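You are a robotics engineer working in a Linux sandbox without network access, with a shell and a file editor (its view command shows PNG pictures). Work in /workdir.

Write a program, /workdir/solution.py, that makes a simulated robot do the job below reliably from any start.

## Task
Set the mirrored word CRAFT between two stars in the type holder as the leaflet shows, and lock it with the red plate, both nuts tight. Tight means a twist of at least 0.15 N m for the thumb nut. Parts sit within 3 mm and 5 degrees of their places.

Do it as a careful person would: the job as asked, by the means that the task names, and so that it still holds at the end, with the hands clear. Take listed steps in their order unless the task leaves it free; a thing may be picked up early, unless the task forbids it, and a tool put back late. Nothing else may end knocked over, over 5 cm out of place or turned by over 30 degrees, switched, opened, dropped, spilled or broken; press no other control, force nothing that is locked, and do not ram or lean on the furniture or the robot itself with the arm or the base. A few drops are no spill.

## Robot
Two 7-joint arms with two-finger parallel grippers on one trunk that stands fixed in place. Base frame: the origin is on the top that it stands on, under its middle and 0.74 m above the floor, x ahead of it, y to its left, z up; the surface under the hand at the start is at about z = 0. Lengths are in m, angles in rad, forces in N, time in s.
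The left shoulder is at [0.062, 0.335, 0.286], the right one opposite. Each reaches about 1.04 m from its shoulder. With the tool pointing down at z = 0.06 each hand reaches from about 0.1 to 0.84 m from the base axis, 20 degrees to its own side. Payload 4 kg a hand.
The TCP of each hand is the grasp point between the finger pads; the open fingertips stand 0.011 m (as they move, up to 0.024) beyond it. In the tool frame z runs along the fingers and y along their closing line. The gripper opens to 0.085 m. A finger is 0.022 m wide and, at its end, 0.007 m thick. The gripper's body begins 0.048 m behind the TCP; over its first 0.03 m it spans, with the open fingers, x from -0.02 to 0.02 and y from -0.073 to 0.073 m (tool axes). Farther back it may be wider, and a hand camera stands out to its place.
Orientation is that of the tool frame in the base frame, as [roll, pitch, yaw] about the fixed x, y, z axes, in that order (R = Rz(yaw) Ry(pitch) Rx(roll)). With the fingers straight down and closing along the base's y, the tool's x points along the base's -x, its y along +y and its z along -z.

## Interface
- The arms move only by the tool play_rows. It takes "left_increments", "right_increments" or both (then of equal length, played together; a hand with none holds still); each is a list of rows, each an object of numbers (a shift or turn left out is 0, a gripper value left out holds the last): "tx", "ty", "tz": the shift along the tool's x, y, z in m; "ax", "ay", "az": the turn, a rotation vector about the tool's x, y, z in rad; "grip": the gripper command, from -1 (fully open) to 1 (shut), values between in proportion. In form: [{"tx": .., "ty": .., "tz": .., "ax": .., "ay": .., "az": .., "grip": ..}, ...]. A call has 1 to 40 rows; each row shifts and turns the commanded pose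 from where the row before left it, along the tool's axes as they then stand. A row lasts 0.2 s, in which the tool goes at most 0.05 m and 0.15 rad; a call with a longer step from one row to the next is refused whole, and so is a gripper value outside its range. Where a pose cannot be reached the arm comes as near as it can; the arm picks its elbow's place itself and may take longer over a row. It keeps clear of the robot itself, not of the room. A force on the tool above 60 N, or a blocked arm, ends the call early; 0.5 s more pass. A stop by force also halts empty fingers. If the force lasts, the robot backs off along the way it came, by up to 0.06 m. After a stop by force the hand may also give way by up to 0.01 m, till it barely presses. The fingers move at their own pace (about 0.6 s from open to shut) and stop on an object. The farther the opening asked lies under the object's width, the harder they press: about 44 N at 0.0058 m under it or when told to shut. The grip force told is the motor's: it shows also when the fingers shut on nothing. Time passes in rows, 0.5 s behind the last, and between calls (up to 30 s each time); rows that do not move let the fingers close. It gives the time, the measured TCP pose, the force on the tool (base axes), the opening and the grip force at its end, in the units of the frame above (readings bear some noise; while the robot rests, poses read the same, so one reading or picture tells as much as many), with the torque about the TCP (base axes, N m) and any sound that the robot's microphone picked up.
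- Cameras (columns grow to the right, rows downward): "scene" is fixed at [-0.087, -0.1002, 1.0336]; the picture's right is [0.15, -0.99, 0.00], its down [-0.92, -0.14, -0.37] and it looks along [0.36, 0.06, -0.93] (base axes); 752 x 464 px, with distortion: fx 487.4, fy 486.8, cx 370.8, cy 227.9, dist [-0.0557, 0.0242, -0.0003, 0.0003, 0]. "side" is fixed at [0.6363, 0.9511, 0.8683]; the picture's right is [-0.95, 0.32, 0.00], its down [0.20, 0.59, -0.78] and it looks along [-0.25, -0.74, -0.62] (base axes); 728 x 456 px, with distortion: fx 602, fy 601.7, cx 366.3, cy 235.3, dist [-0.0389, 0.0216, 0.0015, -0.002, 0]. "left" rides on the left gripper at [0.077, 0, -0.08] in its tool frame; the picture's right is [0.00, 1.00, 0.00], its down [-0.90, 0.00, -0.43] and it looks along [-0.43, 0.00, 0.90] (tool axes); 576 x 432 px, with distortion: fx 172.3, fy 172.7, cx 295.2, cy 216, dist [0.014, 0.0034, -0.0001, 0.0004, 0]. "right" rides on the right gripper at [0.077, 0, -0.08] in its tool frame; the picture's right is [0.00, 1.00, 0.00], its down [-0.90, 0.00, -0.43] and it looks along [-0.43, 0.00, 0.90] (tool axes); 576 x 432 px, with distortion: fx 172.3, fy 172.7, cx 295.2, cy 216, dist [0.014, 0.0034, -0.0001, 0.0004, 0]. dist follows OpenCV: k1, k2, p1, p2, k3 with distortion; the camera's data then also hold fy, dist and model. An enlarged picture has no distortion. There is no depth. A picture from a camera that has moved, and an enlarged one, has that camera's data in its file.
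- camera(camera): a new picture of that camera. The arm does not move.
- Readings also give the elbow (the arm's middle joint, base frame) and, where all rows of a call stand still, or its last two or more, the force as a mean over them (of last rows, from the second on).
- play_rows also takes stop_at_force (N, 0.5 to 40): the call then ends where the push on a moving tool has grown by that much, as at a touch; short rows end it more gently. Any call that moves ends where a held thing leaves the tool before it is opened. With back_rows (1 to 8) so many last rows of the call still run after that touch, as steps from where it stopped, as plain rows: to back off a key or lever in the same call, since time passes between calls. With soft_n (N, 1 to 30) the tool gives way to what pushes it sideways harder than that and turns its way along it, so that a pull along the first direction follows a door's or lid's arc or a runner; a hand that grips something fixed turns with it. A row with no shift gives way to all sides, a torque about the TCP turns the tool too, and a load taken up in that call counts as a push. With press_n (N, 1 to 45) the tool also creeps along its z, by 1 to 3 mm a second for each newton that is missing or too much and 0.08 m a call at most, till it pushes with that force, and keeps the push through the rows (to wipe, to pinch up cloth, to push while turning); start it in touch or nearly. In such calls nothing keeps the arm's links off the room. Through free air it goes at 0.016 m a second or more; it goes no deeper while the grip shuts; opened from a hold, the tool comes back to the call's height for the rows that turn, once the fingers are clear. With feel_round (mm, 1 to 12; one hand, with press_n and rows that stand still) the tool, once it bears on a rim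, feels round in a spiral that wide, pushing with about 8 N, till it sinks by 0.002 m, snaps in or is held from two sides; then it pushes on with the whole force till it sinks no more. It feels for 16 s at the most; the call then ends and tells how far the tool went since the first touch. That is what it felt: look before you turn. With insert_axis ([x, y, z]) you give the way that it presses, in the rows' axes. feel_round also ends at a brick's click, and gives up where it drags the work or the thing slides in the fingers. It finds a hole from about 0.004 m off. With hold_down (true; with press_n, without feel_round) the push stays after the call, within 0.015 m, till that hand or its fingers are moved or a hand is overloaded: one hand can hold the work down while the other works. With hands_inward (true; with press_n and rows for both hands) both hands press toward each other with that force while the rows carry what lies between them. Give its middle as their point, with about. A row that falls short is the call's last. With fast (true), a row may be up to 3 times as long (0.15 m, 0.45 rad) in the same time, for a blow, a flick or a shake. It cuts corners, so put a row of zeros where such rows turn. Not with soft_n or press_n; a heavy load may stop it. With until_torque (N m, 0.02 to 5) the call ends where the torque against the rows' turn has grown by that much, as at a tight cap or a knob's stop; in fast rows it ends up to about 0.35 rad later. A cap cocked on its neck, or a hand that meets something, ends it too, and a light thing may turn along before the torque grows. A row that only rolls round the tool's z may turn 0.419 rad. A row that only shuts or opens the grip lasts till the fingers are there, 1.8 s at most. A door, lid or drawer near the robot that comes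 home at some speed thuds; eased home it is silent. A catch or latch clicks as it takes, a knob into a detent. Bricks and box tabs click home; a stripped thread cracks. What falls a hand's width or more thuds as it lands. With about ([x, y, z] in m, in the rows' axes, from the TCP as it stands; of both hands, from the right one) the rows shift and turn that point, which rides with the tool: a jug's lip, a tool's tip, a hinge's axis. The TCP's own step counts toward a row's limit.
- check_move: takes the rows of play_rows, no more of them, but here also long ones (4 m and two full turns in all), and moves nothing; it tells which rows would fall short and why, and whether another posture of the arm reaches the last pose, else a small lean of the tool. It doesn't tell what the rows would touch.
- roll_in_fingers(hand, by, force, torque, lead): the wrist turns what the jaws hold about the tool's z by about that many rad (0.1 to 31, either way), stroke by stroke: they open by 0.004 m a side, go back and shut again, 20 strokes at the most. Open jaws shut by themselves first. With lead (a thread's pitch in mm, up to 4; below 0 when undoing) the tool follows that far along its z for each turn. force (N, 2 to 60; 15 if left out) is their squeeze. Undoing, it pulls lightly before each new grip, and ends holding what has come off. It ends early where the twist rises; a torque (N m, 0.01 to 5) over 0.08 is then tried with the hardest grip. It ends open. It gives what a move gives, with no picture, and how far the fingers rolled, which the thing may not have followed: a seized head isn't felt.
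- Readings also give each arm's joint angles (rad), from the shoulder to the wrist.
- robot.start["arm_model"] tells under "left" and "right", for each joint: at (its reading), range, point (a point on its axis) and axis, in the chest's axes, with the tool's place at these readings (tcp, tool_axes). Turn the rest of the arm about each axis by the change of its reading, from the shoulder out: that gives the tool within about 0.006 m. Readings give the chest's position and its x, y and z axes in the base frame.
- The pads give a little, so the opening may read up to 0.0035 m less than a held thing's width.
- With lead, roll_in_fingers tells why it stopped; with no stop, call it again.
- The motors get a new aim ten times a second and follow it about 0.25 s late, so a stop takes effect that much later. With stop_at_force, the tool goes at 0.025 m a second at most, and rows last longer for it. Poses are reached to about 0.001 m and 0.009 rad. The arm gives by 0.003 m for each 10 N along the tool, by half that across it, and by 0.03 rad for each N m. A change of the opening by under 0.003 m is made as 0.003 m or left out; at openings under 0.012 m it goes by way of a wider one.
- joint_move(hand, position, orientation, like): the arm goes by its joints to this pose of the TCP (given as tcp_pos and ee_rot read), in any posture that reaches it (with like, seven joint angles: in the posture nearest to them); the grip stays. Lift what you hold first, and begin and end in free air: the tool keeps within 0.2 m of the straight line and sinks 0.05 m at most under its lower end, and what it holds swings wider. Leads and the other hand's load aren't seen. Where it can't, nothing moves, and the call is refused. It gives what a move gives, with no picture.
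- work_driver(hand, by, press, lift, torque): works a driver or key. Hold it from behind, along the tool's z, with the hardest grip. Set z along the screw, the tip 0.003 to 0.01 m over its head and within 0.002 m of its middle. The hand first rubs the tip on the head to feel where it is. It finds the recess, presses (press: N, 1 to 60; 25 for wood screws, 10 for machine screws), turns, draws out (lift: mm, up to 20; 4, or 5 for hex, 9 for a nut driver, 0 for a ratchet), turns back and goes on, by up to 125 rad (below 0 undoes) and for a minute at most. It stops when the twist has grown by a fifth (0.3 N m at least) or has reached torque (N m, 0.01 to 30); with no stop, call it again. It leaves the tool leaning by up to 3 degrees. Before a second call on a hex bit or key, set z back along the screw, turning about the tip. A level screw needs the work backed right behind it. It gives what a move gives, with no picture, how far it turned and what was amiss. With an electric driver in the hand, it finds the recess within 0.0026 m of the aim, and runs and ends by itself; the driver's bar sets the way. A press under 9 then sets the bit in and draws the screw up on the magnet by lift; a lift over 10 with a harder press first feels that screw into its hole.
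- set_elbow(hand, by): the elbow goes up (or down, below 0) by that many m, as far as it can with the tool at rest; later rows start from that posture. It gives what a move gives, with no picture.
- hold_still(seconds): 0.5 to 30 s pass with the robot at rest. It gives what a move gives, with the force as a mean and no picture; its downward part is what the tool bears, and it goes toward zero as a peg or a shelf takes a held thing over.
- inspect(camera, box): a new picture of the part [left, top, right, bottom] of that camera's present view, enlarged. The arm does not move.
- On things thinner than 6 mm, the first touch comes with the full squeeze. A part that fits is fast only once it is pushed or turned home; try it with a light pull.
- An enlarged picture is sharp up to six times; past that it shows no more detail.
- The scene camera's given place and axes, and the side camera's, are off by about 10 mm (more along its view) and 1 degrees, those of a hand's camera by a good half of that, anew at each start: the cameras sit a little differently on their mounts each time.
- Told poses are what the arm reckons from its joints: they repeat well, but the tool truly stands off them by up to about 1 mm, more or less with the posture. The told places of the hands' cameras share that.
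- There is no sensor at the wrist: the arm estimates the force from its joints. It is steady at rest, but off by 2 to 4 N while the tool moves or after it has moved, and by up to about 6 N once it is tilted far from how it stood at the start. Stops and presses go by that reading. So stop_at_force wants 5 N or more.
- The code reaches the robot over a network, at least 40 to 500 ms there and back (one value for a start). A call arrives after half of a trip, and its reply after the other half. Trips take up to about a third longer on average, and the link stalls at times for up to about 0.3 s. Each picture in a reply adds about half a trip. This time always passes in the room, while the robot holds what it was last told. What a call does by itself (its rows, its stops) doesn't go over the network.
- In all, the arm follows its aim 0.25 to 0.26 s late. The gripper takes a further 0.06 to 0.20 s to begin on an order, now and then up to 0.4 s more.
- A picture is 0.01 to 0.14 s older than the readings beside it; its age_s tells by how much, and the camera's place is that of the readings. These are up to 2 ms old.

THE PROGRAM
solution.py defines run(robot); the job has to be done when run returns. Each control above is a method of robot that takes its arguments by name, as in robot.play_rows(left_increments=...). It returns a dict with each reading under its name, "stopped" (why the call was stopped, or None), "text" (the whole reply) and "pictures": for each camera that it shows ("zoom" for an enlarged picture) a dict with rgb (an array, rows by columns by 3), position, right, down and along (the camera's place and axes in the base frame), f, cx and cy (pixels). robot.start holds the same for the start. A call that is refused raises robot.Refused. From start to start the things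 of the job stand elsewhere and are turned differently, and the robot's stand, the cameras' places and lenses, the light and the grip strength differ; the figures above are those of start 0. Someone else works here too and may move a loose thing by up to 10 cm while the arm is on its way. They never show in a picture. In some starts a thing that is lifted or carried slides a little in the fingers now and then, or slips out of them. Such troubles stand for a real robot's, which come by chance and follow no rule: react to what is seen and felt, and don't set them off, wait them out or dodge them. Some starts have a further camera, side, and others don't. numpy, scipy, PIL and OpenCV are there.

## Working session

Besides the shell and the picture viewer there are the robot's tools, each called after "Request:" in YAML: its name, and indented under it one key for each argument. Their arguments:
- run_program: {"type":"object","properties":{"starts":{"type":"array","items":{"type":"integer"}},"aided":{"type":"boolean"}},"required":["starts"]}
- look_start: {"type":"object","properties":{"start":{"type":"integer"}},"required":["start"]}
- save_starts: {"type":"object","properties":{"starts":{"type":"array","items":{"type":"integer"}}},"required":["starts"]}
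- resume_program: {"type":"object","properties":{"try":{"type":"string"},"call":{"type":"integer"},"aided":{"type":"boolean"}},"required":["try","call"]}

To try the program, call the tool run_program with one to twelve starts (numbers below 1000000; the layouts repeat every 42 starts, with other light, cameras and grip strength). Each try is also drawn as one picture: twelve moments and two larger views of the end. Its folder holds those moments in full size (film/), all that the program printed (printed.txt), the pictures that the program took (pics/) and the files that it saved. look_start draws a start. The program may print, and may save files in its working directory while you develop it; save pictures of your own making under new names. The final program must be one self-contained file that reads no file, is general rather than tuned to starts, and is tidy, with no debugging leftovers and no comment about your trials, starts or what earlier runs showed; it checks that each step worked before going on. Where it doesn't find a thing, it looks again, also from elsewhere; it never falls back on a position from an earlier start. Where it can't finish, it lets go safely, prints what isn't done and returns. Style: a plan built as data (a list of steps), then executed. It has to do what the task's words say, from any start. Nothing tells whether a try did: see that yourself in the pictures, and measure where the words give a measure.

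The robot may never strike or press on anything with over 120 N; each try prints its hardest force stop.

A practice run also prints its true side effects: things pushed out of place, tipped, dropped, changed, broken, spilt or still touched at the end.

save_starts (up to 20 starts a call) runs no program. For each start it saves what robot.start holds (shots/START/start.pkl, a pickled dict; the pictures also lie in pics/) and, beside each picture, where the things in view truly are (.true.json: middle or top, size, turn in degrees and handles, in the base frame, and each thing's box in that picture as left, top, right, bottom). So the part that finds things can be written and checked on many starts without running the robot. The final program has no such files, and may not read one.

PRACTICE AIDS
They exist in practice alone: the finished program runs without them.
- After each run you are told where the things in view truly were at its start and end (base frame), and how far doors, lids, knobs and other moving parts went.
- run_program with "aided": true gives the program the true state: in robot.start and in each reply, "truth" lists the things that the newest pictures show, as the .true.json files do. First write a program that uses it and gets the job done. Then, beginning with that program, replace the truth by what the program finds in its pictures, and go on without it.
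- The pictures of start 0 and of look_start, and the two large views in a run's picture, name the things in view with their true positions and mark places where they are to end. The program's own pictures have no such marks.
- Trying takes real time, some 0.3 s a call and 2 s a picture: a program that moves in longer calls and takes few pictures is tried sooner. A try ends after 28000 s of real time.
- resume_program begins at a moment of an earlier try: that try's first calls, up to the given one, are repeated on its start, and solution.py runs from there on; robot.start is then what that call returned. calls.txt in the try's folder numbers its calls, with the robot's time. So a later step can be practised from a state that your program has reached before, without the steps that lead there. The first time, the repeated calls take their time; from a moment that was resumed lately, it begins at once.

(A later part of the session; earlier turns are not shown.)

```bash
cd /workdir; cat dev/p3_cell.py
```

```text
# ---------------------------------------------------------------- knowing where things are

SURVEY_HEIGHT = 0.32
CALIBRATION_VIEWS = ((0, 0.04, 0, 0.2), (-1.5, 0.04, 0.04, 0.085), (0, 0.077, 0, 0.08), (0, 0, 0, 0.075),
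                     (1.5, 0.04, -0.04, 0.085))     # the tool's turn, and the block ahead of, beside and below it
FLAT = (0.003, 0.003, 0.0005, 0.002, 0.002, 0.1)        # how far a fit may move a thing that stands on the table
LEVEL = (0.003, 0.003, 0.0015, 0.002, 0.002, 0.1)       # ... a long one, whose size tells its height
ASKEW = (0.003, 0.003, 0.004, 0.05, 0.05, 0.1)          # ... one that may stand on something else
ROUGHLY = (0.005, 0.005, 0.008, 0.01, 0.01, 0.05)       # ... one seen from afar
UNSURE = (0.01, 0.01, 0.012, 0.015, 0.015, 0.1)         # ... one seen by a camera that is not calibrated
SEATED = (0.003, 0.003, 0, 0, 0, 0.1)                   # ... one that stands in the holder
GRIPPED = (0.002, 0.0003, 0.0001, 0.002, 0.003, 0.01)   # ... one between the fingers
SLIPPED = (0.003, 0.0003, 0.003, 0.002, 0.05, 0.01)     # ... one that has slid between them
NEEDED = Counter([HOLDER, PLATE, NUT, NUT, *(BLOCKS[glyph] for glyph in WORD)])


@dataclass(eq=False)
class Thing:
    model: Model
    pose: np.ndarray
    seat: np.ndarray = None     # its pose in the holder's frame, once it has been put there
    astray: bool = False        # whether it has to be found anew
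    fallen: bool = False        # whether it lies on its side or on something else
    in_sight: bool = False      # whether the last look at the holder showed it in its seat
    tight: bool = False

    def solids(self):
        return [solid.at(self.pose) for solid in self.model.solids]

    def surroundings(self, margin):
        """Corners of a box round a small thing, for aiming a camera."""
        return replace(self.model.solids[0], radius=margin).at(self.pose).corners()


def solids_of(things):
    return [solid for thing in things for solid in thing.solids()]


def distance(pose, solids):
    return min((solid.distance(pose[:3, 3]) for solid in solids), default=np.inf)


def small_places(view):
    """Where there seem to be blocks, nuts or other small things."""
    places = [place for model, least in ((SPOT, 0.4), (NUT, 0.5))
              for place in spots(view, model, upright(view.pose, 0), 0.6, least)]
    return [place for place in places if view.shows(raised(place, 0.015)[:3, 3]).all()]


def has_colour(view, thing):
    """Whether the view shows the thing's colour at its place."""
    inside = view.without(thing.solids()).clear < view.clear
    return thing.model.tint is not None and (view.tinted(thing.model)[inside] > 0).mean() > 0.15


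def gold_overlap(view, model, pose):
    """How far the gold on and round a block's face coincides with its glyph (at most 1)."""
    x, y = np.meshgrid(np.arange(-14, 14.1, 0.5), np.arange(-11, 11.1, 0.5))
    face = carry(pose, np.dstack([x, y, np.full_like(x, GLYPH_TOP)]) * MM)
    tone, seen = view.read(tones(view.rgb, GILT[2]), view.pixels(face))
    lines = [np.int32(np.round(np.add(line, (14, 11)) * 2)) for line in GLYPHS[model.name]]
    glyph = cv2.fillPoly(np.zeros(x.shape, np.uint8), lines, 1) > 0
    gold = tone > np.median(tone[glyph]) - 0.25
    return (gold & glyph & seen).sum() / max(((gold | glyph) & seen).sum(), 1)


def identify(view, place, reach, spread):
    """(merit, thing) for each kind of small thing that the view may show within reach of the place."""
    for model in SMALL[1:]:
        score, pose = search(view, model, upright(place, 0), reach, 0.001)
        if score < 0.6:
            continue
        if model is BLOCKS["*"]:
            corners = np.vstack([replace(solid, radius=-0.0015).corners() for solid in model.solids])
            pose = min(turned(pose, 2 * np.pi, 2 * np.pi / 5), key=lambda pose: view.paleness(carry(pose, corners)))
        pose, support, _ = fit([view], model.edges, pose, freedom(model, spread), 0.005 if model is NUT else 0.002)
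        if score + support > 1.3:
            overlap = 0.8 if model is NUT else gold_overlap(view, model, pose)
            yield score + support + 3 * overlap, Thing(model, upright(pose, 0))


def settled(pose):
    """The pose, laid flat on the table if it is all but that."""
    return upright(pose, 0) if pose[2, 3] < 0.003 and tilt(pose) < 0.08 else pose


def freedom(model, spread):
    """The spread for a fit, with no turn about z for a round thing."""
    return np.multiply(spread, (1, 1, 1, 1, 1, model.repeat > 0))


def face_edges(model):
    """The edges that still show when a block has neighbours."""
    return model.edges[model.edges[:, 13] == 0]


class Cell:
    """The robot and what it knows of the things round it."""

    def __init__(self, robot):
        self.robot = robot
        self.readings = dict(robot.start)
        self.arms = [Arm(self, "left"), Arm(self, "right")]
        self.active = None
        self.things = []
        self.lost = {}          # for each kind of thing that has gone missing, where it was last
        self.fresh = False      # whether it has looked round since the last setback

    def all(self, model):
        return [thing for thing in self.things if thing.model is model and not thing.astray]

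    def one(self, model):
        return next(iter(self.all(model)), None)

    def loose(self, model):
        return [thing for thing in self.all(model) if thing.seat is None]

    def seated(self):
        return [thing for thing in self.things if thing.seat is not None]

    def missing(self):
        return [model for model, count in NEEDED.items() if len(self.all(model)) < count]

    def shift_away(self, thing):
        """Have the thing moved to a clear spot; blocks that were set after it have to come out, too."""
        later = [other for other in self.seated() if thing.seat is not None and thing.model.name in BLOCKS
                 and other.seat[0, 3] > thing.seat[0, 3] and other.model.name in BLOCKS]
        for other in (thing, *later):
            other.seat, other.fallen = None, True

    def lose(self, thing):
        """Give up the thing's place as unknown."""
        self.shift_away(thing)
        self.things.remove(thing)
        self.lost[thing.model] = thing.pose

    def other(self, arm):
        return self.arms[arm is self.arms[0]]

    def walls(self):
        """The leaflet leans before a wall, which runs square to the robot."""
        return [WALL.at(leaflet.pose @ turn(z=-wrap(4 * heading(leaflet.pose)) / 4)) for leaflet in self.all(LEAFLET)]

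    def fixtures(self, arm):
        """What stays where it is, each solid with the berth that it is to be given."""
        return ([(solid, 0.025) for solid in (*TRUNK, arm.column)] + [(wall, 0.04) for wall in self.walls()]
                + [(solid, 0.03) for solid in solids_of(self.all(LEAFLET))])

    def obstacles(self, arm, ignore=(), other_parked=False):
        other = self.other(arm)
        things = [thing for thing in self.things if thing not in (arm.load, *ignore) and thing.model is not LEAFLET]
        return (self.fixtures(arm) + [(solid, 0.008) for solid in solids_of(things)]
                + [(solid, 0.05) for solid in other.solids(self.parking(other) if other_parked else None)])

    def parking(self, arm):
        """A posture out of the other arm's way and well clear of the wall."""
        postures = np.array([(radius, bearing * arm.outward, height, 0, 0, 0) for bearing in (0.9, 0.6, 0.3, 0, -0.3)
                             for radius, height in ((0.36, 0.2), (0.41, 0.33), (0.3, 0.13))])
        solids, berths = zip(*self.fixtures(arm))
        room = (arm.slack(postures, solids, hand_balls(FULL_OPENING))[1] / berths).min(1)
        return postures[np.argmax(np.minimum(room, 1.5))]

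    def is_parked(self, arm):
        return near(arm.pose, arm.pose_at(self.parking(arm)), 0.02, 0.06)

    def park(self, arm):
        if not self.is_parked(arm):
            arm.travel(arm.pose_at(self.parking(arm)))

    def use(self, arm):
        """Make room for the arm, and have its camera ready for measuring."""
        self.park(self.other(arm))
        self.active = arm
        if not arm.calibrated:
            self.calibrate(arm)

    # -- finding

    def drop_spots(self, thing):
        """Forget the spots that have turned out to be this thing."""
        self.things = [other for other in self.things
                       if other.model is not SPOT or distance(raised(other.pose, 0.01), thing.solids()) > 0.015]

    def note(self, model, pose):
        """Record where one of the large things is; what is seated in the holder goes with it."""
        large = Thing(model, pose)
        self.drop_spots(large)
        self.things = [thing for thing in self.things if thing.model is not model] + [large]
        for thing in self.seated() if model is HOLDER else ():
            thing.pose = pose @ thing.seat

    def holder_look(self):
        """The holder's model with what is seated in it painted on; plate and glyphs stand in for covered edges."""
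        seated = sorted(self.seated(), key=lambda thing: thing.model is not PLATE)
        layers = [([carry(thing.seat, np.c_[line, np.zeros(len(line))] * MM)[:, :2] / MM for line in lines], colour)
                  for thing in seated for lines, colour in thing.model.paint]
        look = replace(HOLDER, paint=HOLDER.paint + layers, window=(60, 30 if layers else HOLDER_TOP, 384, 84))
        if seated and seated[0].model is PLATE:
            flanks = HOLDER.edges[np.abs(HOLDER.edges[:, 1]) > 0.027]
            outline = PLATE.edges[(np.abs(PLATE.edges[:, :2]) > (0.1, 0.02)).any(1)]
            glyphs = [moved(face_edges(thing.model), thing.seat) for thing in seated if thing.model.name in BLOCKS]
            look.edges = np.vstack([flanks, moved(outline, seated[0].seat), *glyphs])
        return look

    def all_views(self):
        """A new view from each camera, with the hands left out."""
        for name in sorted({"scene", "side"} & set(self.robot.start["pictures"])):
            view = View(self.robot.camera(camera=name)["pictures"][name])
            yield view.without(solid for arm in self.arms for solid in arm.solids()[3:])
        for arm in self.arms:
            yield arm.look().without(self.other(arm).solids())

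    def find_leaflet(self, view):
        """Seek the leaflet, which stands ahead of the robot or to one side and faces the work."""
        stands = [turn(z=angle) @ shift(y=distance) for angle in np.radians(np.arange(-200, 21, 10))
                  for distance in np.arange(0.25, 0.8, 0.1)]
        score, pose = best_match(view, LEAFLET, stands, np.array([0.75, 0.12]), 0.008)
        for _ in range(2):
            score, pose = best_match(view, LEAFLET, turned(pose, 0.21, 0.03), 0.03, 0.004)
        return score, pose

    def in_work_area(self, points):
        in_reach = [np.linalg.norm(points[..., :2] - arm.shoulder[:2], axis=-1) < 1.02 for arm in self.arms]
        before_wall = [wall.distance(points) > 0.02 for wall in self.walls()]
        return np.all([in_reach[0] | in_reach[1], points[..., 0] > -0.08, *before_wall], axis=0)

    def find_large(self, arm, view, model, height):
        """Seek the holder or the plate in a wide view, and make sure of it in an enlarged one."""
        for _ in range(2):
            score, pose = search(view, model, upright(view.pose, height), 0.55, 0.005)
            whole = [replace(solid, radius=0.02).at(pose) for solid in model.solids]
            close = arm.look(np.vstack([solid.corners() for solid in whole])) if score > 0.55 else None
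            if close is None:
                return None
            score, pose = search(close, model, pose, 0.02, 0.003, span=0.3)
            pose, support, _ = fit([close], model.edges, pose, ROUGHLY, 0.006)
            if score > 0.6 and support > 0.55:
                return upright(pose, height)
            view = view.without(whole)

    def table_view(self, arm):
        """A wide view from the hand, cut down to the table; the leaflet's place is improved from it."""
        view = arm.look().without(POLE + [arm.column] + self.other(arm).solids())
        score, pose = self.find_leaflet(view)
        if score > (0.6 if self.all(LEAFLET) else 0.42):
            self.note(LEAFLET, pose)
        return view.without(solids_of(self.all(LEAFLET))).within(self.in_work_area)

    def scan(self, arm):
        """Take in all that the arm's camera sees from where it is."""
        view = self.table_view(arm)
        for model, height in ((PLATE, REST_TOP * MM), (HOLDER, 0)):
            if not self.all(model):
                pose = self.find_large(arm, view, self.holder_look() if model is HOLDER else model, height)
                if pose is not None:
                    self.note(model, pose)
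            view = view.without(solids_of(self.loose(model)))
        if self.all(PLATE) and not self.all(REST):
            self.note(REST, upright(self.one(PLATE).pose, 0))
        if self.seated() and not self.all(HOLDER):
            return
        view = view.without(solids_of(self.all(REST) + self.seated()))
        for thing in [thing for model in SMALL for thing in self.loose(model) if thing is not arm.load]:
            if view.shows(thing.surroundings(0.01)).all() and not has_colour(view, thing):
                self.lose(thing)
        for place in small_places(view.without(solids_of(thing for thing in self.things if thing.fallen))):
            if distance(place, solids_of(self.things)) > 0.01:
                self.add(self.recognise(arm, place))

    def add(self, thing):
        """Record a small thing that has been recognised, unless its place is taken by a known one."""
        if thing.model is not SPOT:
            self.drop_spots(thing)
        if distance(thing.pose, solids_of(self.things)) > (0.03 if thing.model is SPOT else 0.004):
            self.things.append(thing)

    def recognise(self, arm, place, reach=0.026, expected=None):
        """The small thing that stands about there, other than known neighbours; a mere spot if of no known kind."""
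        spot = Thing(SPOT, upright(place, 0))
        view = arm.look(spot.surroundings(0.015))
        tops = [cuboid((-7, 7), (-8, 8), [thing.model.window[1]] * 2).at(thing.pose)
                for model in SMALL[1:] for thing in self.all(model) if thing not in (expected, arm.load)]
        options = identify(view.without(tops), place, reach, FLAT if arm.calibrated else UNSURE) if view else ()
        return max(options, key=first, default=(0, spot))[1]

    def can_look_from(self, arm, pose):
        return arm.strain([pose], self.obstacles(arm, other_parked=True), hand_balls(FULL_OPENING)) < np.inf

    def viewpoints(self, arms):
        """Arms and poses from which, taken together, the whole table is seen."""
        for x, y, spin in ((0.44, 0.17, 1.6), (0.58, 0.1, 1.6), (0.3, 0, 0), (0.42, 0.02, -1.4), (0.47, 0.36, 0)):
            for arm in arms:
                pose = tool_pose(x, y * arm.outward, SURVEY_HEIGHT, spin * arm.outward)
                if self.can_look_from(arm, pose):
                    yield arm, pose

    def views_round(self, place, height):
        """An arm, and poses from which its camera sees a place from all round and, at the last, from above."""
        choices = []
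        for arm in self.arms:
            obstacles, balls = self.obstacles(arm, other_parked=True), hand_balls(0.04)
            poses = []
            for angle, radius in [(k * np.pi / 3, 0.14) for k in range(6)] + [(0, 0)]:
                eye = shift(*place[:2, 3], height) @ turn(z=angle) @ shift(radius)
                tools = [eye @ turn(z=spin) @ shift(-CAMERA[0, 3]) @ DOWN
                         for spin in (-1.9, -1.35, -0.8, 0.8, 1.35, 1.9)]
                cost, tool = min(((arm.strain([tool], obstacles, balls) + abs(arm.posture(tool)[3]), tool)
                                  for tool in tools), key=first)
                poses += [tool] if cost < np.inf else []
            choices.append((len(poses) + 2.5 * (arm is self.active), arm, poses))
        return max(choices, key=first)[1:]

    def survey(self, enough, viewpoints):
        """Look round with the hands, from one place after another; tells whether enough became known."""
        for arm, pose in viewpoints:
            self.use(arm)
            arm.travel(pose)
            self.scan(arm)
            if enough():
                return True
        return False

    def lookalikes(self, model, margin):
        """The known things that have the model's colour."""
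        return [replace(solid, radius=margin) for thing in self.things if thing.model.tint is model.tint
                for solid in thing.solids()]

    def seek(self, model):
        """Find a thing that has been dropped or moved by its colour, first near where it was last."""
        last, tried = self.lost[model], []
        arm, poses = self.views_round(last, 0.2)
        for arm, pose in chain(((arm, pose) for pose in poses[::-2]), self.viewpoints(self.arms)):
            self.use(arm)
            arm.travel(pose)
            places = [place for place in patches(self.table_view(arm), model, self.lookalikes(model, 0.003))
                      if apart(place, last) < 0.12 or distance(place, solids_of(self.things)) > 0.02]
            for place in sorted(places, key=lambda place: apart(place, last))[:3]:
                if all(apart(place, other) > 0.02 for other in tried):
                    tried.append(place)
                    self.size_up(model, place)
                    if model not in self.missing():
                        return
        raise Setback(f"the {model.name} cannot be found")

    def size_up(self, model, place):
        """Go round what has the model's colour at that place and record it, however it lies."""
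        arm, poses = self.views_round(place, 0.2 if model is PLATE else 0.125)
        self.use(arm)
        box, views = Solid(raised(place, 0.02), np.array([model.radius()] * 2 + [0]), 0.025).corners(), []
        for pose in (pose for pose in poses if any(True for _ in arm.ways(pose))):
            arm.travel(pose)
            view = arm.look(box)
            views += [view.without(POLE + [arm.column] + solids_of(self.all(LEAFLET)))] if view else []
        solids = [solid.at(thing.pose) for thing in self.things if thing.model not in (SPOT, LEAFLET)
                  for solid in thing.model.shape()]
        solids = [TABLE_TOP] + [solid for solid in solids if distance(place, [solid]) < model.radius() + 0.08]
        if not views:
            return
        pose, merit = fit_silhouette(views, model, place, self.lookalikes(model, 0.001), solids)
        up = self.lost[model][:3, 2] if model is NUT else (0, 0, 1)
        if model.name not in BLOCKS and pose[:3, 2] @ up < 0:       # their outline is the same either way up
            pose = model.turned_over(pose)
        thing = Thing(model, settled(pose), fallen=model is not PLATE or tilt(pose) > 0.2)
        if model is not PLATE and pose[2, 3] < 0.003 and tilt(pose) < 0.15:
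            standing = self.recognise(arm, pose, 0.008)
            thing = thing if standing.model is SPOT else standing
        if merit > 0.55 or (thing.model is not PLATE and not thing.fallen):
            self.drop_spots(thing)
            self.things.append(thing)

    # -- measuring

    def calibration_poses(self, arm, place):
        """(strain, pose) for views of a place from high and low, and from several sides."""
        obstacles, balls = self.obstacles(arm, other_parked=True), hand_balls(FULL_OPENING)
        facing = shift(*place[:3, 3]) @ turn(z=arm.posture(place @ DOWN)[1])
        for spin, ahead, aside, z in CALIBRATION_VIEWS:
            poses = {extra: facing @ turn(z=spin + extra) @ shift(-ahead, aside, z) @ DOWN
                     for extra in (0, -0.6, 0.6, -1.2, 1.2)}
            yield min(((arm.strain([pose], obstacles, balls) + abs(extra), pose) for extra, pose in poses.items()),
                      key=first)

    def calibration_block(self, arm):
        """A block that the arm can look at from all sides: one that is known, or else one that it finds."""
        def by_ease(things):
            costs = [sum(map(first, self.calibration_poses(arm, thing.pose))) + apart(thing.pose, arm.pose)
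                     for thing in things]
            return [things[k] for k in np.argsort(costs) if costs[k] < np.inf]

        for thing in by_ease([thing for thing in self.things if thing.model.name in BLOCKS and not thing.fallen]):
            return thing
        for _, pose in self.viewpoints([arm]):
            arm.travel(pose)
            for spot in by_ease([Thing(SPOT, place) for place in small_places(self.table_view(arm))]):
                thing = self.recognise(arm, spot.pose)
                if thing.model.name in BLOCKS:
                    return thing
        raise Setback(f"the {arm.side} hand finds no block to calibrate its camera on")

    def calibrate(self, arm):
        """Find how the camera truly sits on the hand, from several views of one block."""
        thing, marks, step = self.calibration_block(arm), [], np.zeros(9)

        def block(step):
            return thing.pose @ nudge([*step[6:8], 0, 0, 0, step[8]])

        def misses(step):
            return [m.misses(block(step), m.view.told @ nudge(step[:6])) for m in marks]

        for k in range(len(CALIBRATION_VIEWS)):
            arm.travel(list(self.calibration_poses(arm, block(step)))[k][1])
            view = arm.look(Thing(thing.model, block(step)).surroundings(0.015))
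            score, guess = search(view, thing.model, block(step), 0.025, 0.001, span=0.6)
            _, support, seen = fit([view], face_edges(thing.model), guess, UNSURE)
            if score < 0.5 or support < 0.6:
                if thing in self.loose(thing.model):
                    self.lose(thing)
                raise Setback(f"block {thing.model.name} is no longer where it was")
            marks += seen
            for tolerance in (0.01, 0.001, 0.0002):
                step = least_misses(lambda change: np.concatenate(misses(change)),
                                    np.array([0.008] * 3 + [0.012] * 3 + [0.02, 0.02, 0.1]), tolerance, step)
            arm.correction = nudge(step[:6])
        if agreement(marks, misses(step)) < 0.75:
            raise Setback("the views for calibrating the camera do not agree")
        arm.calibrated = True

    def close_ups(self, arm, pose, stretches, past_load=True):
        """Enlarged views of stretches (mm) along the holder or the plate."""
        boxes = (cuboid(stretch, (-32, 32), (0, 12)).at(pose).corners() for stretch in stretches)
        return [view for view in (arm.look(box, past_load) for box in boxes) if view is not None]

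    def measure_plate(self, arm):
        """Measure the plate where it lies loose."""
        plate = self.one(PLATE)
        score, pose = search(arm.look(), PLATE, plate.pose, 0.03, 0.002, span=0.6)
        views = self.close_ups(arm, pose, ((-125, -20), (20, 125))) if score > 0.6 else []
        fits = [fit(views, PLATE.edges, pose, ASKEW, 0.005)] if views else []
        if not fits or fits[0][1] < 0.5:
            self.lose(plate)
            raise Setback("the plate is no longer where it was")
        plate.pose = settled(fits[0][0])

    def measure_holder(self, arm):
        """Measure the holder and all that is seated in it; tells whether it was about where it was thought to be."""
        holder = self.one(HOLDER)
        views = self.close_ups(arm, raised(holder.pose, HOLDER_TOP * MM), ((-126, -45), (-40, 40), (45, 126)))
        edges, fits = self.holder_look().edges, [(0, 0, None, None)]
        standing = [thing for thing in self.seated() if thing.model is not PLATE]
        covering = [thing for thing in standing if thing.model is NUT or self.loose(PLATE) == self.all(PLATE)]
        for along, span in ((0, 0.0015), (0, 0.005), (-0.006, 0.005), (0.006, 0.005)) if views else ():
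            start = holder.pose @ shift(along)
            covered = [solid.at(start @ thing.seat) for thing in covering for solid in thing.model.solids]
            pose, support, _ = fit([view.without(covered) for view in views], edges, start, LEVEL, span)
            seats = [self.fit_seated(thing, upright(pose, 0), views) for thing in standing]
            fits.append((support + max(map(first, seats), default=support), support, upright(pose, 0), seats))
            if fits[-1][0] > 1.5:
                break
        _, support, pose, seats = max(fits, key=first)
        if support < 0.45:
            holder.astray = True
            return False
        self.note(HOLDER, pose)
        for thing, (support, seat, exposed) in zip(standing, seats):
            if support < 0.6 and (view := arm.look(thing.surroundings(0.005))):     # it may straddle two views
                support, seat, exposed = self.fit_seated(thing, pose, [view])
            thing.in_sight = support > (0.35 if thing.model is NUT else 0.5)
            if thing.in_sight:
                thing.seat, thing.pose = seat, pose @ seat
            elif exposed and thing.model is not NUT and thing in covering:
                self.lose(thing)
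                raise Setback(f"block {thing.model.name} has left its place in the holder")
        return True

    def fit_seated(self, thing, holder, views):
        """How well a seated thing shows in the holder at that pose, its seat as seen, and whether it is exposed."""
        covered = [solid.at(holder @ nut.seat) for nut in self.seated() if nut.model is NUT and nut is not thing
                   for solid in nut.model.solids]
        views = [view.without(covered) for view in views]
        edges = face_edges(thing.model)
        pose, support, marks = fit(views, edges, holder @ thing.seat, freedom(thing.model, SEATED))
        sought = np.vstack([m.sought for m in marks])
        exposed = len(sought) > 0.4 * len(edges) and (sought[:, 6:8] ** 2).sum(0).min() > 5
        return support, inverse(holder) @ pose, exposed

    def measure_load(self, arm):
        """Measure how the load sits between the fingers."""
        load = arm.load
        if load.model is PLATE:
            views, guess = self.close_ups(arm, load.pose, ((-125, -20), (20, 125)), past_load=False), load.pose
        else:
            views = [arm.look(load.surroundings(0.006), past_load=False)]
            guess = search(views[0], load.model, load.pose, 0.008, 0.001, span=0.01)[1]
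        fits = []
        for start, spread, span in ((load.pose, GRIPPED, 0.0012), (load.pose, SLIPPED, 0.003), (guess, SLIPPED, 0.005)):
            fits.append(fit(views, load.model.edges, start, freedom(load.model, spread), span)[:2])
            if fits[-1][1] > 0.75:
                break
        pose, support = max(fits, key=lambda f: f[1])
        if support < 0.5:
            raise Setback(f"the {load.model.name} cannot be made out in the fingers")
        load.pose, arm.hold = pose, inverse(arm.pose) @ pose
```

```bash
cd /workdir; cat dev/p0_models.py; cat dev/ed.py dev/hook.py dev/res.sh
```

```text
"""Set the mirrored word CRAFT between two stars in the type holder and lock it with plate and nuts.

The job is the list of steps in PLAN at the end of this file.  Things are found by matching their
look in the pictures, and are then measured by fitting their edges in enlarged hand-camera pictures.
Poses are 4 x 4 matrices in the base frame; lengths are in m, except in the models, which are in mm.
"""
from collections import Counter
from copy import copy
from dataclasses import dataclass, field, replace
from itertools import chain, islice, product
from operator import itemgetter
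from typing import Callable

import cv2
import numpy as np
from scipy.spatial.transform import Rotation

MM = 0.001
WORD = "*CRAFT*"
first = itemgetter(0)


# ---------------------------------------------------------------- poses

def shift(x=0.0, y=0.0, z=0.0):
    pose = np.eye(4)
    pose[:3, 3] = x, y, z
    return pose


def turn(x=0.0, y=0.0, z=0.0):
    pose = np.eye(4)
    pose[:3, :3] = Rotation.from_rotvec([x, y, z]).as_matrix()
    return pose


def nudge(step):
    """The pose given by three shifts and a rotation vector."""
    return shift(*step[:3]) @ turn(*step[3:6])


def step_between(a, b):
    """The shifts and the rotation vector, in a's axes, that lead from a to b."""
    change = inverse(a) @ b
    return np.r_[change[:3, 3], Rotation.from_matrix(change[:3, :3]).as_rotvec()]


def inverse(pose):
    return np.linalg.inv(pose)


def carry(pose, points):
    return np.asarray(points) @ pose[:3, :3].T + pose[:3, 3]


def heading(pose):
    """The turn of a pose about the vertical, read from its y axis, which a tilt leaves level."""
    return np.arctan2(-pose[0, 1], pose[1, 1])


def raised(pose, by):
    return shift(z=by) @ pose


def upright(pose, z):
    """The pose laid flat at height z."""
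    return shift(pose[0, 3], pose[1, 3], z) @ turn(z=heading(pose))


def tilt(pose):
    return np.arccos(np.clip(pose[2, 2], -1, 1))


def apart(a, b):
    """The level distance between two poses."""
    return np.hypot(*(a[:2, 3] - b[:2, 3]))


def near(a, b, length, angle):
    step = step_between(a, b)
    return np.linalg.norm(step[:3]) < length and np.linalg.norm(step[3:]) < angle


def wrap(angle):
    return (angle + np.pi) % (2 * np.pi) - np.pi


CUBE_TURNS = np.array([turn(*vector) for vector in Rotation.create_group("O").as_rotvec()])


# ---------------------------------------------------------------- what the things are like (mm)

TABLE, BROWN, GOLD, RED = (186, 176, 154), (90, 64, 22), (215, 180, 85), (145, 35, 27)
STEEL, SHADE, WOOD, BLACK = (168, 165, 158), (135, 133, 128), (128, 92, 68), (36, 36, 38)
LIGHTNESS, REDNESS, YELLOWNESS = np.array([(0.33, 0.34, 0.33), (2, -2, 0), (1, 1, -2)])     # of log R, G and B
PLAIN = (LIGHTNESS, REDNESS, YELLOWNESS)
GREYISH = (0.05 * LIGHTNESS, 0.1 * REDNESS, YELLOWNESS)     # steel is as light as its glare, but never yellow
GILT = (0.5 * LIGHTNESS, 0.2 * REDNESS, LIGHTNESS + 0.7 * YELLOWNESS)      # gold stands out from brown and table
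BRASSY = (-1, 10, -10, 0.5)             # weights of log R, G and B and an offset: above 0 for that colour
REDDISH = (6, -6, 0, -3.7)
DARK = (-8, 0, 3, 22.5)
ALWAYS, FACING, AVERTED = 0, 1, -1      # when an edge shows, by how the face under it is turned to the camera

GLYPHS = {      # outlines as they stand mirrored on the blocks, holes after the outer line
    "*": [[(r * np.sin(k * np.pi / 5), r * np.cos(k * np.pi / 5)) for k, r in enumerate((6.63, 2.99) * 5)]],
    "C": [[(-1.23, 8.98), (-4.1, 7.97), (-6.16, 6.1), (-3.82, 3.5), (-2.29, 4.91), (-0.82, 5.4), (0.67, 5.24),
           (2.03, 4.44), (3.18, 2.95), (3.8, 1.03), (3.8, -1.03), (3.18, -2.95), (2.03, -4.44), (0.67, -5.24),
           (-0.82, -5.4), (-2.29, -4.91), (-3.82, -3.5), (-6.16, -6.1), (-4.1, -7.97), (-1.23, -8.98),
           (1.78, -8.66), (4.39, -7.14), (6.33, -4.65), (7.33, -1.6), (7.33, 1.6), (6.33, 4.65), (4.39, 7.14),
           (1.78, 8.66)]],
    "R": [[(7.93, 9.11), (-0.92, 9.0), (-2.31, 8.83), (-3.62, 8.41), (-4.82, 7.72), (-5.86, 6.76), (-6.58, 5.62),
           (-7.0, 4.29), (-7.03, 2.86), (-6.64, 1.49), (-5.92, 0.33), (-4.85, -0.72), (-3.05, -1.69),
           (-7.87, -9.11), (-3.71, -9.11), (0.95, -1.97), (4.41, -1.97), (4.41, -9.11), (7.93, -9.11)],
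          [(-3.5, 3.82), (-3.17, 4.45), (-2.55, 4.99), (-1.48, 5.45), (4.41, 5.45), (4.41, 1.55), (-1.47, 1.55),
           (-2.66, 2.07), (-3.21, 2.64), (-3.47, 3.14)]],
    "A": [[(-2.06, 9.08), (-9.39, -9.08), (-5.6, -9.08), (-4.1, -5.35), (4.1, -5.35), (5.6, -9.08), (9.39, -9.08),
           (2.06, 9.08)], [(0, 4.87), (2.7, -1.85), (-2.7, -1.85)]],
    "F": [[(-7.05, 9.03), (-7.05, 5.5), (3.34, 5.5), (3.34, 1.36), (-3.88, 1.36), (-3.88, -2.15), (3.34, -2.15),
           (3.34, -9.03), (6.85, -9.03), (6.85, 9.03)]],
    "T": [[(-7.6, 9.05), (-7.6, 5.5), (-1.78, 5.5), (-1.78, -9.05), (1.78, -9.05), (1.78, 5.5), (7.6, 5.5),
           (7.6, 9.05)]],
    "K": [[(-8.75, 9.08), (2.19, 0), (-8.75, -9.08), (-3.28, -9.08), (4.74, -2.4), (4.74, -9.08), (8.23, -9.08),
           (8.23, 9.08), (4.74, 9.08), (4.74, 2.4), (-3.28, 9.08)]],
    "L": [[(6.06, 9.05), (2.57, 9.05), (2.57, -5.49), (-6.1, -5.49), (-6.1, -9.05), (6.06, -9.05)]],
}
BLOCK_WIDTH = {"*": 16, "C": 19, "R": 20, "A": 22, "F": 17, "T": 18, "K": 21, "L": 15}
BLOCK_BODY, BLOCK_FOOT, FOOT_TOP, BODY_TOP, GLYPH_TOP = 22, 30, 8, 26.7, 28
RELIEF = GLYPH_TOP - BODY_TOP
ROUNDING = 1.05         # the radius of a block's edges
HOLDER_WIDTH, HOLDER_TOP, SLOT_LENGTH, SLOT_WIDTH, SLOT_FLOOR = 56, 20, 132, 31.4, 12
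SLOT_ROOM = 130         # the length that the slot has below its mouth
STUD_X, STUD_TOP, THREAD_TOP, PITCH = 102, 38, 32, 1.0
PLATE_WIDTH, PLATE_THICK, WINDOW_WIDTH, REST_TOP, PLATE_TOP = 44, 6, 23.5, 12, 26
NUT_WIDTH, NUT_HOLE, NUT_TOP = 24, 6.6, 12
LEAFLET_SLOPE = np.radians(60)


def rectangle(length, width, x=0, y=0):
    return np.array([(-1, -1), (1, -1), (1, 1), (-1, 1)]) * (length / 2, width / 2) + (x, y)


def circle(diameter, x=0, y=0, corners=20):
    angles = np.arange(corners) * 2 * np.pi / corners
    return np.c_[np.cos(angles), np.sin(angles)] * diameter / 2 + (x, y)


def stroke(start, end, width):
    start, end = np.array(start, float), np.array(end, float)
    side = (end - start)[::-1] * (-1, 1) * width / 2 / np.linalg.norm(end - start)
    return np.array([start - side, end - side, end + side, start + side])


def rim(corners, z, contrast=(0, 0, 0), shows=ALWAYS, piece=3.0, hole=False, radius=0.0, doubt=0.0):
    """Cut an outline into pieces, a row each: middle, half span, outward normal, contrast, shows, radius, doubt.

    The contrast is the colour of the material less that of what lies beside it, or zero if that varies.
    A rounded edge is given by its axis and its radius.  The doubt is how far above or below z the edge
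    may seem to lie, depending on how the face under it is lit.
    """
    corners = np.array(corners, float)
    following = np.roll(corners, -1, 0)
    clockwise = np.sum(corners[:, 0] * following[:, 1] - corners[:, 1] * following[:, 0]) < 0
    outward = -1 if clockwise != hole else 1
    contrast = np.array(contrast) / max(np.linalg.norm(contrast), 1)
    rows = []
    for a, b in zip(corners, following):
        length = np.linalg.norm(b - a)
        count = max(1, round(length / piece))
        normal = outward * np.array([b[1] - a[1], a[0] - b[0], 0]) / length
        for k in range(count):
            middle, span = a + (b - a) * (k + 0.5) / count, (b - a) * 0.35 / count
            rows.append([*np.r_[middle, z, span, 0] * MM, *normal, *contrast, shows, radius * MM, doubt * MM])
    return np.array(rows)


def moved(edges, pose):
    """Pieces of edge, given in the frame in which their thing has this pose."""
    axes = pose[:3, :3].T
    return np.c_[carry(pose, edges[:, :3]), edges[:, 3:6] @ axes, edges[:, 6:9] @ axes, edges[:, 9:]]


@dataclass
class Solid:
    """A box with rounded edges: the pose of its middle, the half sizes of its core, the radius round that."""
    pose: np.ndarray
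    half: np.ndarray
    radius: float = 0.0

    def at(self, pose):
        return Solid(pose @ self.pose, self.half, self.radius)

    def corners(self):
        return carry(self.pose, np.array(list(product((-1, 1), repeat=3))) * (self.half + self.radius))

    def surface(self, spacing):
        """Points that cover the faces of the box."""
        grid = np.array(list(product(*(np.linspace(-1, 1, int(2 * half / spacing) + 2) for half in self.half))))
        return carry(self.pose, grid[np.abs(grid).max(1) == 1] * self.half)

    def distance(self, points):
        beyond = np.abs((points - self.pose[:3, 3]) @ self.pose[:3, :3]) - self.half
        return np.linalg.norm(np.maximum(beyond, 0), axis=-1) + np.minimum(beyond.max(-1), 0) - self.radius


def cuboid(xs, ys, zs, radius=0):
    """The solid that spans these ranges (mm)."""
    low, high = np.array([xs, ys, zs], float).T * MM
    return Solid(shift(*(low + high) / 2), np.abs(high - low) / 2 - radius * MM, radius * MM)


def frame_parts(outer, inner, height):
    """The four bars (mm) round a window."""
    (length, width), (x, y) = np.divide(outer, 2), np.divide(inner, 2)
    return [bar for side in (-1, 1) for bar in (cuboid((-length, length), (side * y, side * width), (0, height)),
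                                                cuboid((side * x, side * length), (-width, width), (0, height)))]


@dataclass(eq=False)
class Model:
    """A kind of thing, in a frame at the middle of its underside."""
    name: str
    window: tuple           # middle x, height, length and width of the plane patch in which its look is given
    paint: list             # layers of (outlines, colour) on the table's colour
    solids: list = field(default_factory=list)
    edges: np.ndarray = None
    repeat: float = 2 * np.pi       # the turn after which it looks the same again
    slope: float = 0.0
    mix: tuple = PLAIN              # the tones by which it is told
    tint: tuple = None              # the colour that it has from every side
    parts: list = None              # the boxes that make up its shape, where the solids are too rough for that

    def shape(self):
        return self.parts or self.solids

    def middle(self):
        return self.solids[0].pose

    def radius(self):
        return np.linalg.norm(self.solids[0].half)

    def turned_over(self, pose):
        return pose @ self.middle() @ turn(x=np.pi) @ inverse(self.middle())


def block_model(glyph):
    width = BLOCK_WIDTH[glyph]
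    dark = np.subtract(BROWN, TABLE)
    edges = [rim(line, GLYPH_TOP - doubt, np.subtract(GOLD, BROWN), shows, hole=k > 0, doubt=doubt)
             for k, line in enumerate(GLYPHS[glyph]) for shows, doubt in ((AVERTED, 0), (FACING, RELIEF / 2))]
    edges += [rim(rectangle(width - 2 * ROUNDING, depth - 2 * ROUNDING), z, dark, shows, 5, radius=ROUNDING)
              for depth, z, shows in ((BLOCK_BODY, BODY_TOP - ROUNDING, AVERTED), (BLOCK_FOOT, ROUNDING, FACING))]
    across = (-width / 2, width / 2)
    return Model(glyph, (0, GLYPH_TOP, width - 2, BLOCK_BODY - 2),
                 [([rectangle(width + 1, BLOCK_FOOT)], BROWN), (GLYPHS[glyph], GOLD)],
                 [cuboid(across, (-BLOCK_BODY / 2, BLOCK_BODY / 2), (0, GLYPH_TOP)),
                  cuboid(across, (-BLOCK_FOOT / 2, BLOCK_FOOT / 2), (0, FOOT_TOP))],
                 np.vstack(edges), mix=GILT, tint=BRASSY)


BLOCKS = {glyph: block_model(glyph) for glyph in GLYPHS}
SPOT = Model(
    "small thing", (0, 18, 48, 48), [([circle(29)], BROWN), ([circle(14)], (140, 108, 48))],
    [cuboid((-15, 15), (-15, 15), (0, 30))], repeat=0)
HOLDER = Model(
    "holder", (60, HOLDER_TOP, 384, 84),
    [([rectangle(248, 68), rectangle(126, 30, 184)], (160, 153, 136)), ([rectangle(236, 56)], STEEL),
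     ([rectangle(36, 6, 135)], STEEL), ([rectangle(SLOT_LENGTH, SLOT_WIDTH)], SHADE),
     ([rectangle(SLOT_LENGTH - 4, SLOT_WIDTH - 4)], STEEL), ([rectangle(92, 20, 193)], WOOD)],
    [cuboid((-118, 118), (-28, 28), (0, HOLDER_TOP)), cuboid((118, 241), (-11, 11), (0, 22)),
     *(cuboid((x - 3, x + 3), (-3, 3), (0, STUD_TOP)) for x in (-STUD_X, STUD_X))],
    np.vstack([rim(rectangle(235.6, 55.9), HOLDER_TOP, piece=8),
               rim(rectangle(SLOT_LENGTH, SLOT_WIDTH), HOLDER_TOP, (1, 1, 1), FACING, 8, hole=True)]),
    mix=GREYISH,
    parts=[cuboid((-118, 118), (-28, 28), (0, SLOT_FLOOR)), cuboid((118, 241), (-10, 10), (0, 20)),
           *frame_parts((236, 56), (SLOT_LENGTH, SLOT_WIDTH), HOLDER_TOP)])
PLATE_LINES = [rectangle(232, PLATE_WIDTH), rectangle(SLOT_LENGTH, WINDOW_WIDTH)]
PLATE = Model(
    "plate", (0, PLATE_THICK, 260, 72), [(PLATE_LINES, RED)],
    [cuboid((-116, 116), (-PLATE_WIDTH / 2, PLATE_WIDTH / 2), (0, PLATE_THICK))],
    np.vstack([rim(line, z, (1, -2, -1), shows, 8, hole=k > 0) for k, line in enumerate(PLATE_LINES)
               for z, shows in ((PLATE_THICK, AVERTED), (0, FACING))]),
    repeat=np.pi, tint=REDDISH, parts=frame_parts((232, PLATE_WIDTH), (SLOT_LENGTH, WINDOW_WIDTH), PLATE_THICK))
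REST = Model(
    "plate rest", (0, REST_TOP, 184, 64), [],
    [cuboid((-92, 92), (-10, 10), (0, REST_TOP)),
     *(cuboid((x - 7, x + 7), (-32, 32), (0, REST_TOP)) for x in (-85, 85))])
NUT = Model(
    "nut", (0, 6, 44, 44), [([circle(27)], BLACK)], [cuboid((-12, 12), (-12, 12), (0, NUT_TOP))],
    np.vstack([rim(circle(NUT_WIDTH), NUT_TOP, (-1, -1, -1), AVERTED, 4),
               rim(circle(NUT_WIDTH), 0, (-1, -1, -1), FACING, 4),
               rim(circle(NUT_HOLE, corners=10), NUT_TOP, (1, 1, 1), hole=True)]),
    repeat=0, tint=DARK,
    parts=[cuboid((-11.6, 11.6), (-4.8, 4.8), (0, NUT_TOP)).at(turn(z=k * np.pi / 4)) for k in range(4)])
SMALL = (SPOT, NUT, *BLOCKS.values())
LEAFLET = Model(
    "leaflet", (0, 132, 412, 292),
    [([rectangle(430, 310)], (215, 210, 198)),
     ([stroke((-196, 134), (8, 134), 17), stroke((70, -22), (198, -22), 13), stroke((-38, 113), (64, 113), 10),
       stroke((-194, 46), (-113, 31), 21)], (140, 137, 128)),
     ([stroke((-49, 38), (50, 20), 23), stroke((75, 39), (157, 25), 16), stroke((165, 24), (197, 20), 8),
       stroke((-106, -106), (-75, -111), 8)], (172, 166, 150)),
     ([stroke((-195, -90), (-115, -104), 22)], (170, 135, 118)),
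     ([stroke((77, 54), (156, 41), 14), stroke((-26, 38), (27, 32), 9)], (150, 70, 65)),
     ([stroke((-60, -74), (20, -88), 20), stroke((73, -88), (155, -88), 19)], (95, 52, 44)),
     ([stroke((-105, 29), (-74, 25), 8), stroke((-26, 49), (28, 41), 13), stroke((29, -91), (60, -94), 8),
       stroke((163, -88), (197, -88), 8)], (80, 62, 44)),
     ([rectangle(9, 20, x, y) for x, y in ((-194, 105), (-58, 104), (76, 105), (-194, -26))], (85, 83, 78)),
     ([circle(24, -83, -27)], (52, 52, 50))],
    [Solid(shift(z=0.132) @ turn(x=LEAFLET_SLOPE), np.array([0.21, 0.153, 0.004])),
     cuboid((-210, 210), (-76, 117), (0, 10)), cuboid((-210, 210), (20, 90), (0, 160))], slope=LEAFLET_SLOPE)
WALL = cuboid((-2000, 2000), (170, 1000), (0, 2000))        # as near as it may be behind the leaflet
def sub(f,a,b,n=1):
    f='/workdir/dev/'+{'0':'p0_models.py','1':'p1_vision.py','2':'p2_arm.py','3':'p3_cell.py','4':'p4_job.py','h':'hook.py'}[str(f)]
    s=open(f).read(); assert s.count(a)>=1,(f,a); open(f,'w').write(s.replace(a,b) if n==0 else s.replace(a,b,n))
def between(f,a,b,new):
    f='/workdir/dev/'+{'0':'p0_models.py','1':'p1_vision.py','2':'p2_arm.py','3':'p3_cell.py','4':'p4_job.py','h':'hook.py'}[str(f)]
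    s=open(f).read(); i=s.index(a); j=s.index(b,i+1) if b else len(s); open(f,'w').write(s[:i]+new+s[j:])


# ---- development hooks (not part of the final program)
import pickle as _pk, time as _tm, traceback as _tb, builtins as _bi
np.set_printoptions(precision=2, suppress=True, linewidth=200)
_LOG, _TXT = [], []
_ST = dict(t=0.0, pic=0, call=0)
def dbg(*a):
    _TXT.append('[%3d %3d %5.1f] ' % (_ST['call'], _ST['pic'], _ST['t']) + ' '.join(str(x) for x in a))
def print(*a):
    dbg('>>', *a); _bi.print(*a)
def _p(p): return '(%.1f %.1f %.1f|%.1f)' % (*(p[:3, 3] * 1000), np.degrees(heading(p)))
def _s(a, b): return '[%.2f %.2f %.2f|%.1f %.1f %.1f]' % tuple(step_between(a, b) * 1000)
class _Rec:
    def __init__(s, r): s.r = r; s.start = r.start; s.Refused = r.Refused
    def __getattr__(s, n):
        def f(**k):
            try: rep = getattr(s.r, n)(**k)
            except s.r.Refused as e:
                _LOG.append((n, k, e.args)); dbg('REFUSED', n, e); raise
            _ST['call'] += 1; _ST['t'] = rep.get('time', _ST['t']); _ST['pic'] += bool(rep.get('pictures'))
            if rep.get('truth'): _ST['truth'] = rep['truth'] if isinstance(rep['truth'], list) else rep['truth'].get('things')
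            c = dict(rep); c['pictures'] = {a: {x: y for x, y in b.items() if x != 'rgb'} for a, b in (rep.get('pictures') or {}).items()}
            _LOG.append((n, k, c))
            if n == 'check_move':
                if 'every row' not in rep['text']: dbg('check', rep['text'][:300].replace('\n', ' '))
            elif rep.get('stopped'): dbg('STOP', rep['stopped'])
            for line in rep['text'].splitlines():
                if 'sound' in line or 'heard' in line: dbg('SOUND', line)
                if 'leant' in line or 'hardest press' in line: print('LEAN', line)
            if n == 'roll_in_fingers': dbg('ROLL', {a: b for a, b in k.items()}, rep.get('fingers rolled'), rep.get('strokes'))
            return rep
        return f
def _wrap(o, n, after):
    f = getattr(o, n) if not isinstance(o, dict) else o[n]
    def g(*a, **k):
        t = _tm.time(); r = f(*a, **k); m = after(r, *a, **k)
        if m: dbg(n, m, '(%.1fs)' % (_tm.time() - t) if _tm.time() - t > 3 else '')
        return r
    o.__setitem__(n, g) if isinstance(o, dict) else setattr(o, n, g)
_G = globals()
import zlib as _zl
_FITS = []
_vi = View.__init__
def _vi2(s, *a): _vi(s, *a); s.idx = _ST['pic']
View.__init__ = _vi2
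_fit0 = fit
def fit(views, edges, pose, spread, span=0.002):
    r = _fit0(views, edges, pose, spread, span)
    _FITS.append((_ST['call'], [(v.idx, v.pose, _zl.compress(v.clear.astype(np.uint8).tobytes())) for v in views], edges.astype(np.float32), pose, spread, span, r[0], r[1]))
    return r
_wrap(_G, 'search', lambda r, v, m, guess, *a, **k: None if _ST.get('quiet') else '%s %.2f %s' % (m.name, r[0], _p(r[1])))
_wrap(_G, 'fit', lambda r, v, e, p, *a, **k: None if _ST.get('quiet') else 'sup %.2f n %s %s d%s' % (r[1], [(len(m.found), len(m.sought)) for m in r[2]], _p(r[0]), _s(p, r[0])))
_wrap(_G, 'spots', lambda r, v, m, *a: '%s %d' % (m.name, len(r)))
_wrap(_G, 'choose', lambda r, *a: '%s %s %s final %s q %s goal %s' % (r[0].model.name, _p(r[0].pose), r[1].side, r[2].final, r[1].posture(r[0].pose @ r[2].pose), _p(r[3])))
_wrap(_G, 'lower_onto', lambda r, c, a, s, m: 'left %.2f load in holder %s F %s' % (r * 1000, _s(c.one(HOLDER).pose @ s, a.load.pose), a.reading('wrist_force')))
_wrap(Cell, 'find_leaflet', lambda r, *a: '%.2f %s' % (r[0], _p(r[1])))
_rec0 = Cell.recognise
def _rec1(*a, **k):
    _ST['quiet'] = True
    n = len(_FITS)
    try: return _rec0(*a, **k)
    finally:
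        _ST['quiet'] = False; dbg('  supports', sorted((round(float(f[-1]), 2) for f in _FITS[n:]), reverse=True))
Cell.recognise = _rec1
_wrap(Cell, 'recognise', lambda r, *a, **k: '%s %s' % (r.model.name, _p(r.pose)))
_wrap(Cell, 'calibrate', lambda r, c, a: '%s %s' % (a.side, _s(np.eye(4), a.correction)))
_wrap(Cell, 'measure_holder', lambda r, c, a: '%s %s seats %s' % (r, r and _p(c.one(HOLDER).pose), ' '.join(t.model.name + _p(t.seat) for t in c.seated())))
_wrap(Cell, 'measure_load', lambda r, c, a: 'hold %s w %.1f' % (_s(DOWN, a.hold), a.opening * 1000))
_wrap(Arm, 'travel', lambda r, a, g: '%s %s err %s j %s' % (a.side, _p(g @ DOWN), _s(g, a.pose), np.array(a.reading('joint angles'))))
_wrap(Arm, 'straight', lambda r, a, g, *x, **k: '%s %s err %s F %s' % (r, _p(g @ DOWN), _s(g, a.pose), a.reading('wrist_force')))
_wrap(Arm, 'lift_elbow', lambda r, a: '%s %s room %s' % (a.side, a.elbows().round(3).tolist(), a.elbow_room()))
_wrap(Arm, 'grip', lambda r, a, w: '%.1f -> %.1f' % (w * 1000, a.opening * 1000))
_wrap(Cell, 'scan', lambda r, c, a: 'KNOWN ' + ' '.join(t.model.name + _p(t.pose) for t in c.things))
_MODELS = {m.name: m for m in (*BLOCKS.values(), SPOT, HOLDER, PLATE, REST, NUT, LEAFLET)}
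def _save(cell, k):
    things = [{**t.__dict__, 'model': t.model.name} for t in cell.things]
    arms = [{a: b for a, b in arm.__dict__.items() if a not in ('cell', 'column', 'load')} for arm in cell.arms]
    rest = {a: b for a, b in cell.__dict__.items() if a not in ('robot', 'arms', 'things', 'active', 'readings')}
    rest['lost'] = {a.name: b for a, b in cell.lost.items()}
    _pk.dump((things, arms, rest, cell.active and cell.active.side, cell.robot.start, {a: b for a, b in cell.readings.items() if a != 'pictures'}), open('state%d.pkl' % k, 'wb'))
    dbg('STEP', k, 'at call', _ST['call'])
def _load(cell, file):
    things, arms, rest, active, start, readings = _pk.load(open(file, 'rb'))
    cell.things = [Thing(**{**t, 'model': _MODELS[t['model']]}) for t in things]
    for arm, d in zip(cell.arms, arms): arm.__dict__.update(d)
    cell.__dict__.update(rest); cell.readings.update(readings); cell.lost = {_MODELS[a]: b for a, b in cell.lost.items()}
    cell.active = next((a for a in cell.arms if a.side == active), None)
def _step(k, f):
    def g(cell, *a):
        if k not in _ST and not _ST.get('nosave'): _ST[k] = 1; _save(cell, k)
        return f(cell, *a)
    return g
PLAN = [replace(s, action=_step(k, s.action)) for k, s in enumerate(PLAN)]
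_ci = Cell.__init__
def _ci2(cell, robot):
    _ci(cell, robot); _ST['cell'] = cell
    if _ST.get('resume'): _load(cell, _ST.pop('resume'))
Cell.__init__ = _ci2
_co = carry_out
def carry_out(cell, step):
    ok = _co(cell, step)
    if not ok and not any(a.load for a in cell.arms): _ST['sb'] = _ST.get('sb', 99) + 1; _save(cell, _ST['sb'])
    return ok
_SIL = []
_fs = fit_silhouette
def fit_silhouette(views, model, place, explained, solids):
    t = _tm.time(); r = _fs(views, model, place, explained, solids)
    _SIL.append((_ST['call'], [(v.idx, v.pose, _zl.compress(v.clear.astype(np.uint8).tobytes())) for v in views], model.name, place, [s.__dict__ for s in explained], [s.__dict__ for s in solids], r, _ST.get('truth')))
    c = carry(r[0], model.middle()[:3, 3]) * 1000
    dbg('SIL', model.name, len(views), 'views merit %.2f' % r[1], 'centre', c, 'tilt %.0f' % np.degrees(tilt(r[0])), 'up', r[0][2, :3], '(%.1fs)' % (_tm.time() - t))
    T = sorted(_ST.get('truth', []), key=lambda t: np.linalg.norm(np.array(t['centre']) * 1000 - c))
    if T: dbg('   truth', T[0]['name'], np.array(T[0]['centre']) * 1000, 'tilt', T[0].get('tilt'), 'yaw', T[0].get('yaw'))
    return r
_wrap(_G, 'patches', lambda r, v, m, *a: '%s %s' % (m.name, ' '.join(_p(p) for p in r)))
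_tk = take
def take(cell, arm, thing, grip):
    if thing.fallen or thing.model is PLATE: dbg('TAKE', thing.model.name, arm.side, 'w %.0f' % (grip.width * 1000), 'q', arm.posture(thing.pose @ grip.pose), 'cost %.1f strain %.1f residual %.0f' % (grip.cost, picking_strain(cell, arm, thing, thing.pose, grip), np.degrees(tilt(next(rightings(thing.model, grip), DOWN)))))
    return _tk(cell, arm, thing, grip)
_run = run
def run(robot):
    t = _tm.time(); rec = _Rec(robot)
    if _ST.get('resume'): rec.start = _pk.load(open(_ST['resume'], 'rb'))[4]
    try: _run(rec)
    except Exception: print(_tb.format_exc())
    finally:
        _bi.print('real time %.0f, sim %.0f, calls %d, pictures %d' % (_tm.time() - t, _ST['t'], _ST['call'], _ST['pic']))
        open('dbg.txt', 'w').write('\n'.join(_TXT) + '\n'); _pk.dump((rec.start, _LOG), open('log.pkl', 'wb')); _pk.dump(_FITS, open('fits.pkl', 'wb')); _pk.dump(_SIL, open('sil.pkl', 'wb'))
#!/bin/bash
# res.sh run state [extra files]: build a program that goes on from that saved state of that run; prints the call number
d=$(ls -d /workdir/runs/0*$1* | grep -E "runs/0*$1(_|$)" | head -1); s=$2; shift; shift
echo "_ST['resume'] = '$d/state$s.pkl'" > /workdir/dev/xr.py
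/workdir/dev/build.sh hook.py xr.py "$@"
c=$(grep "STEP $s " $d/dbg.txt | awk '{print $NF}'); own=$(grep "^\[" $d/dbg.txt | tail -1 | tr -d '[' | awk '{print $1}'); all=$(wc -l < $d/calls.txt)
echo "$(basename $d) call $((c + all - own))"
```

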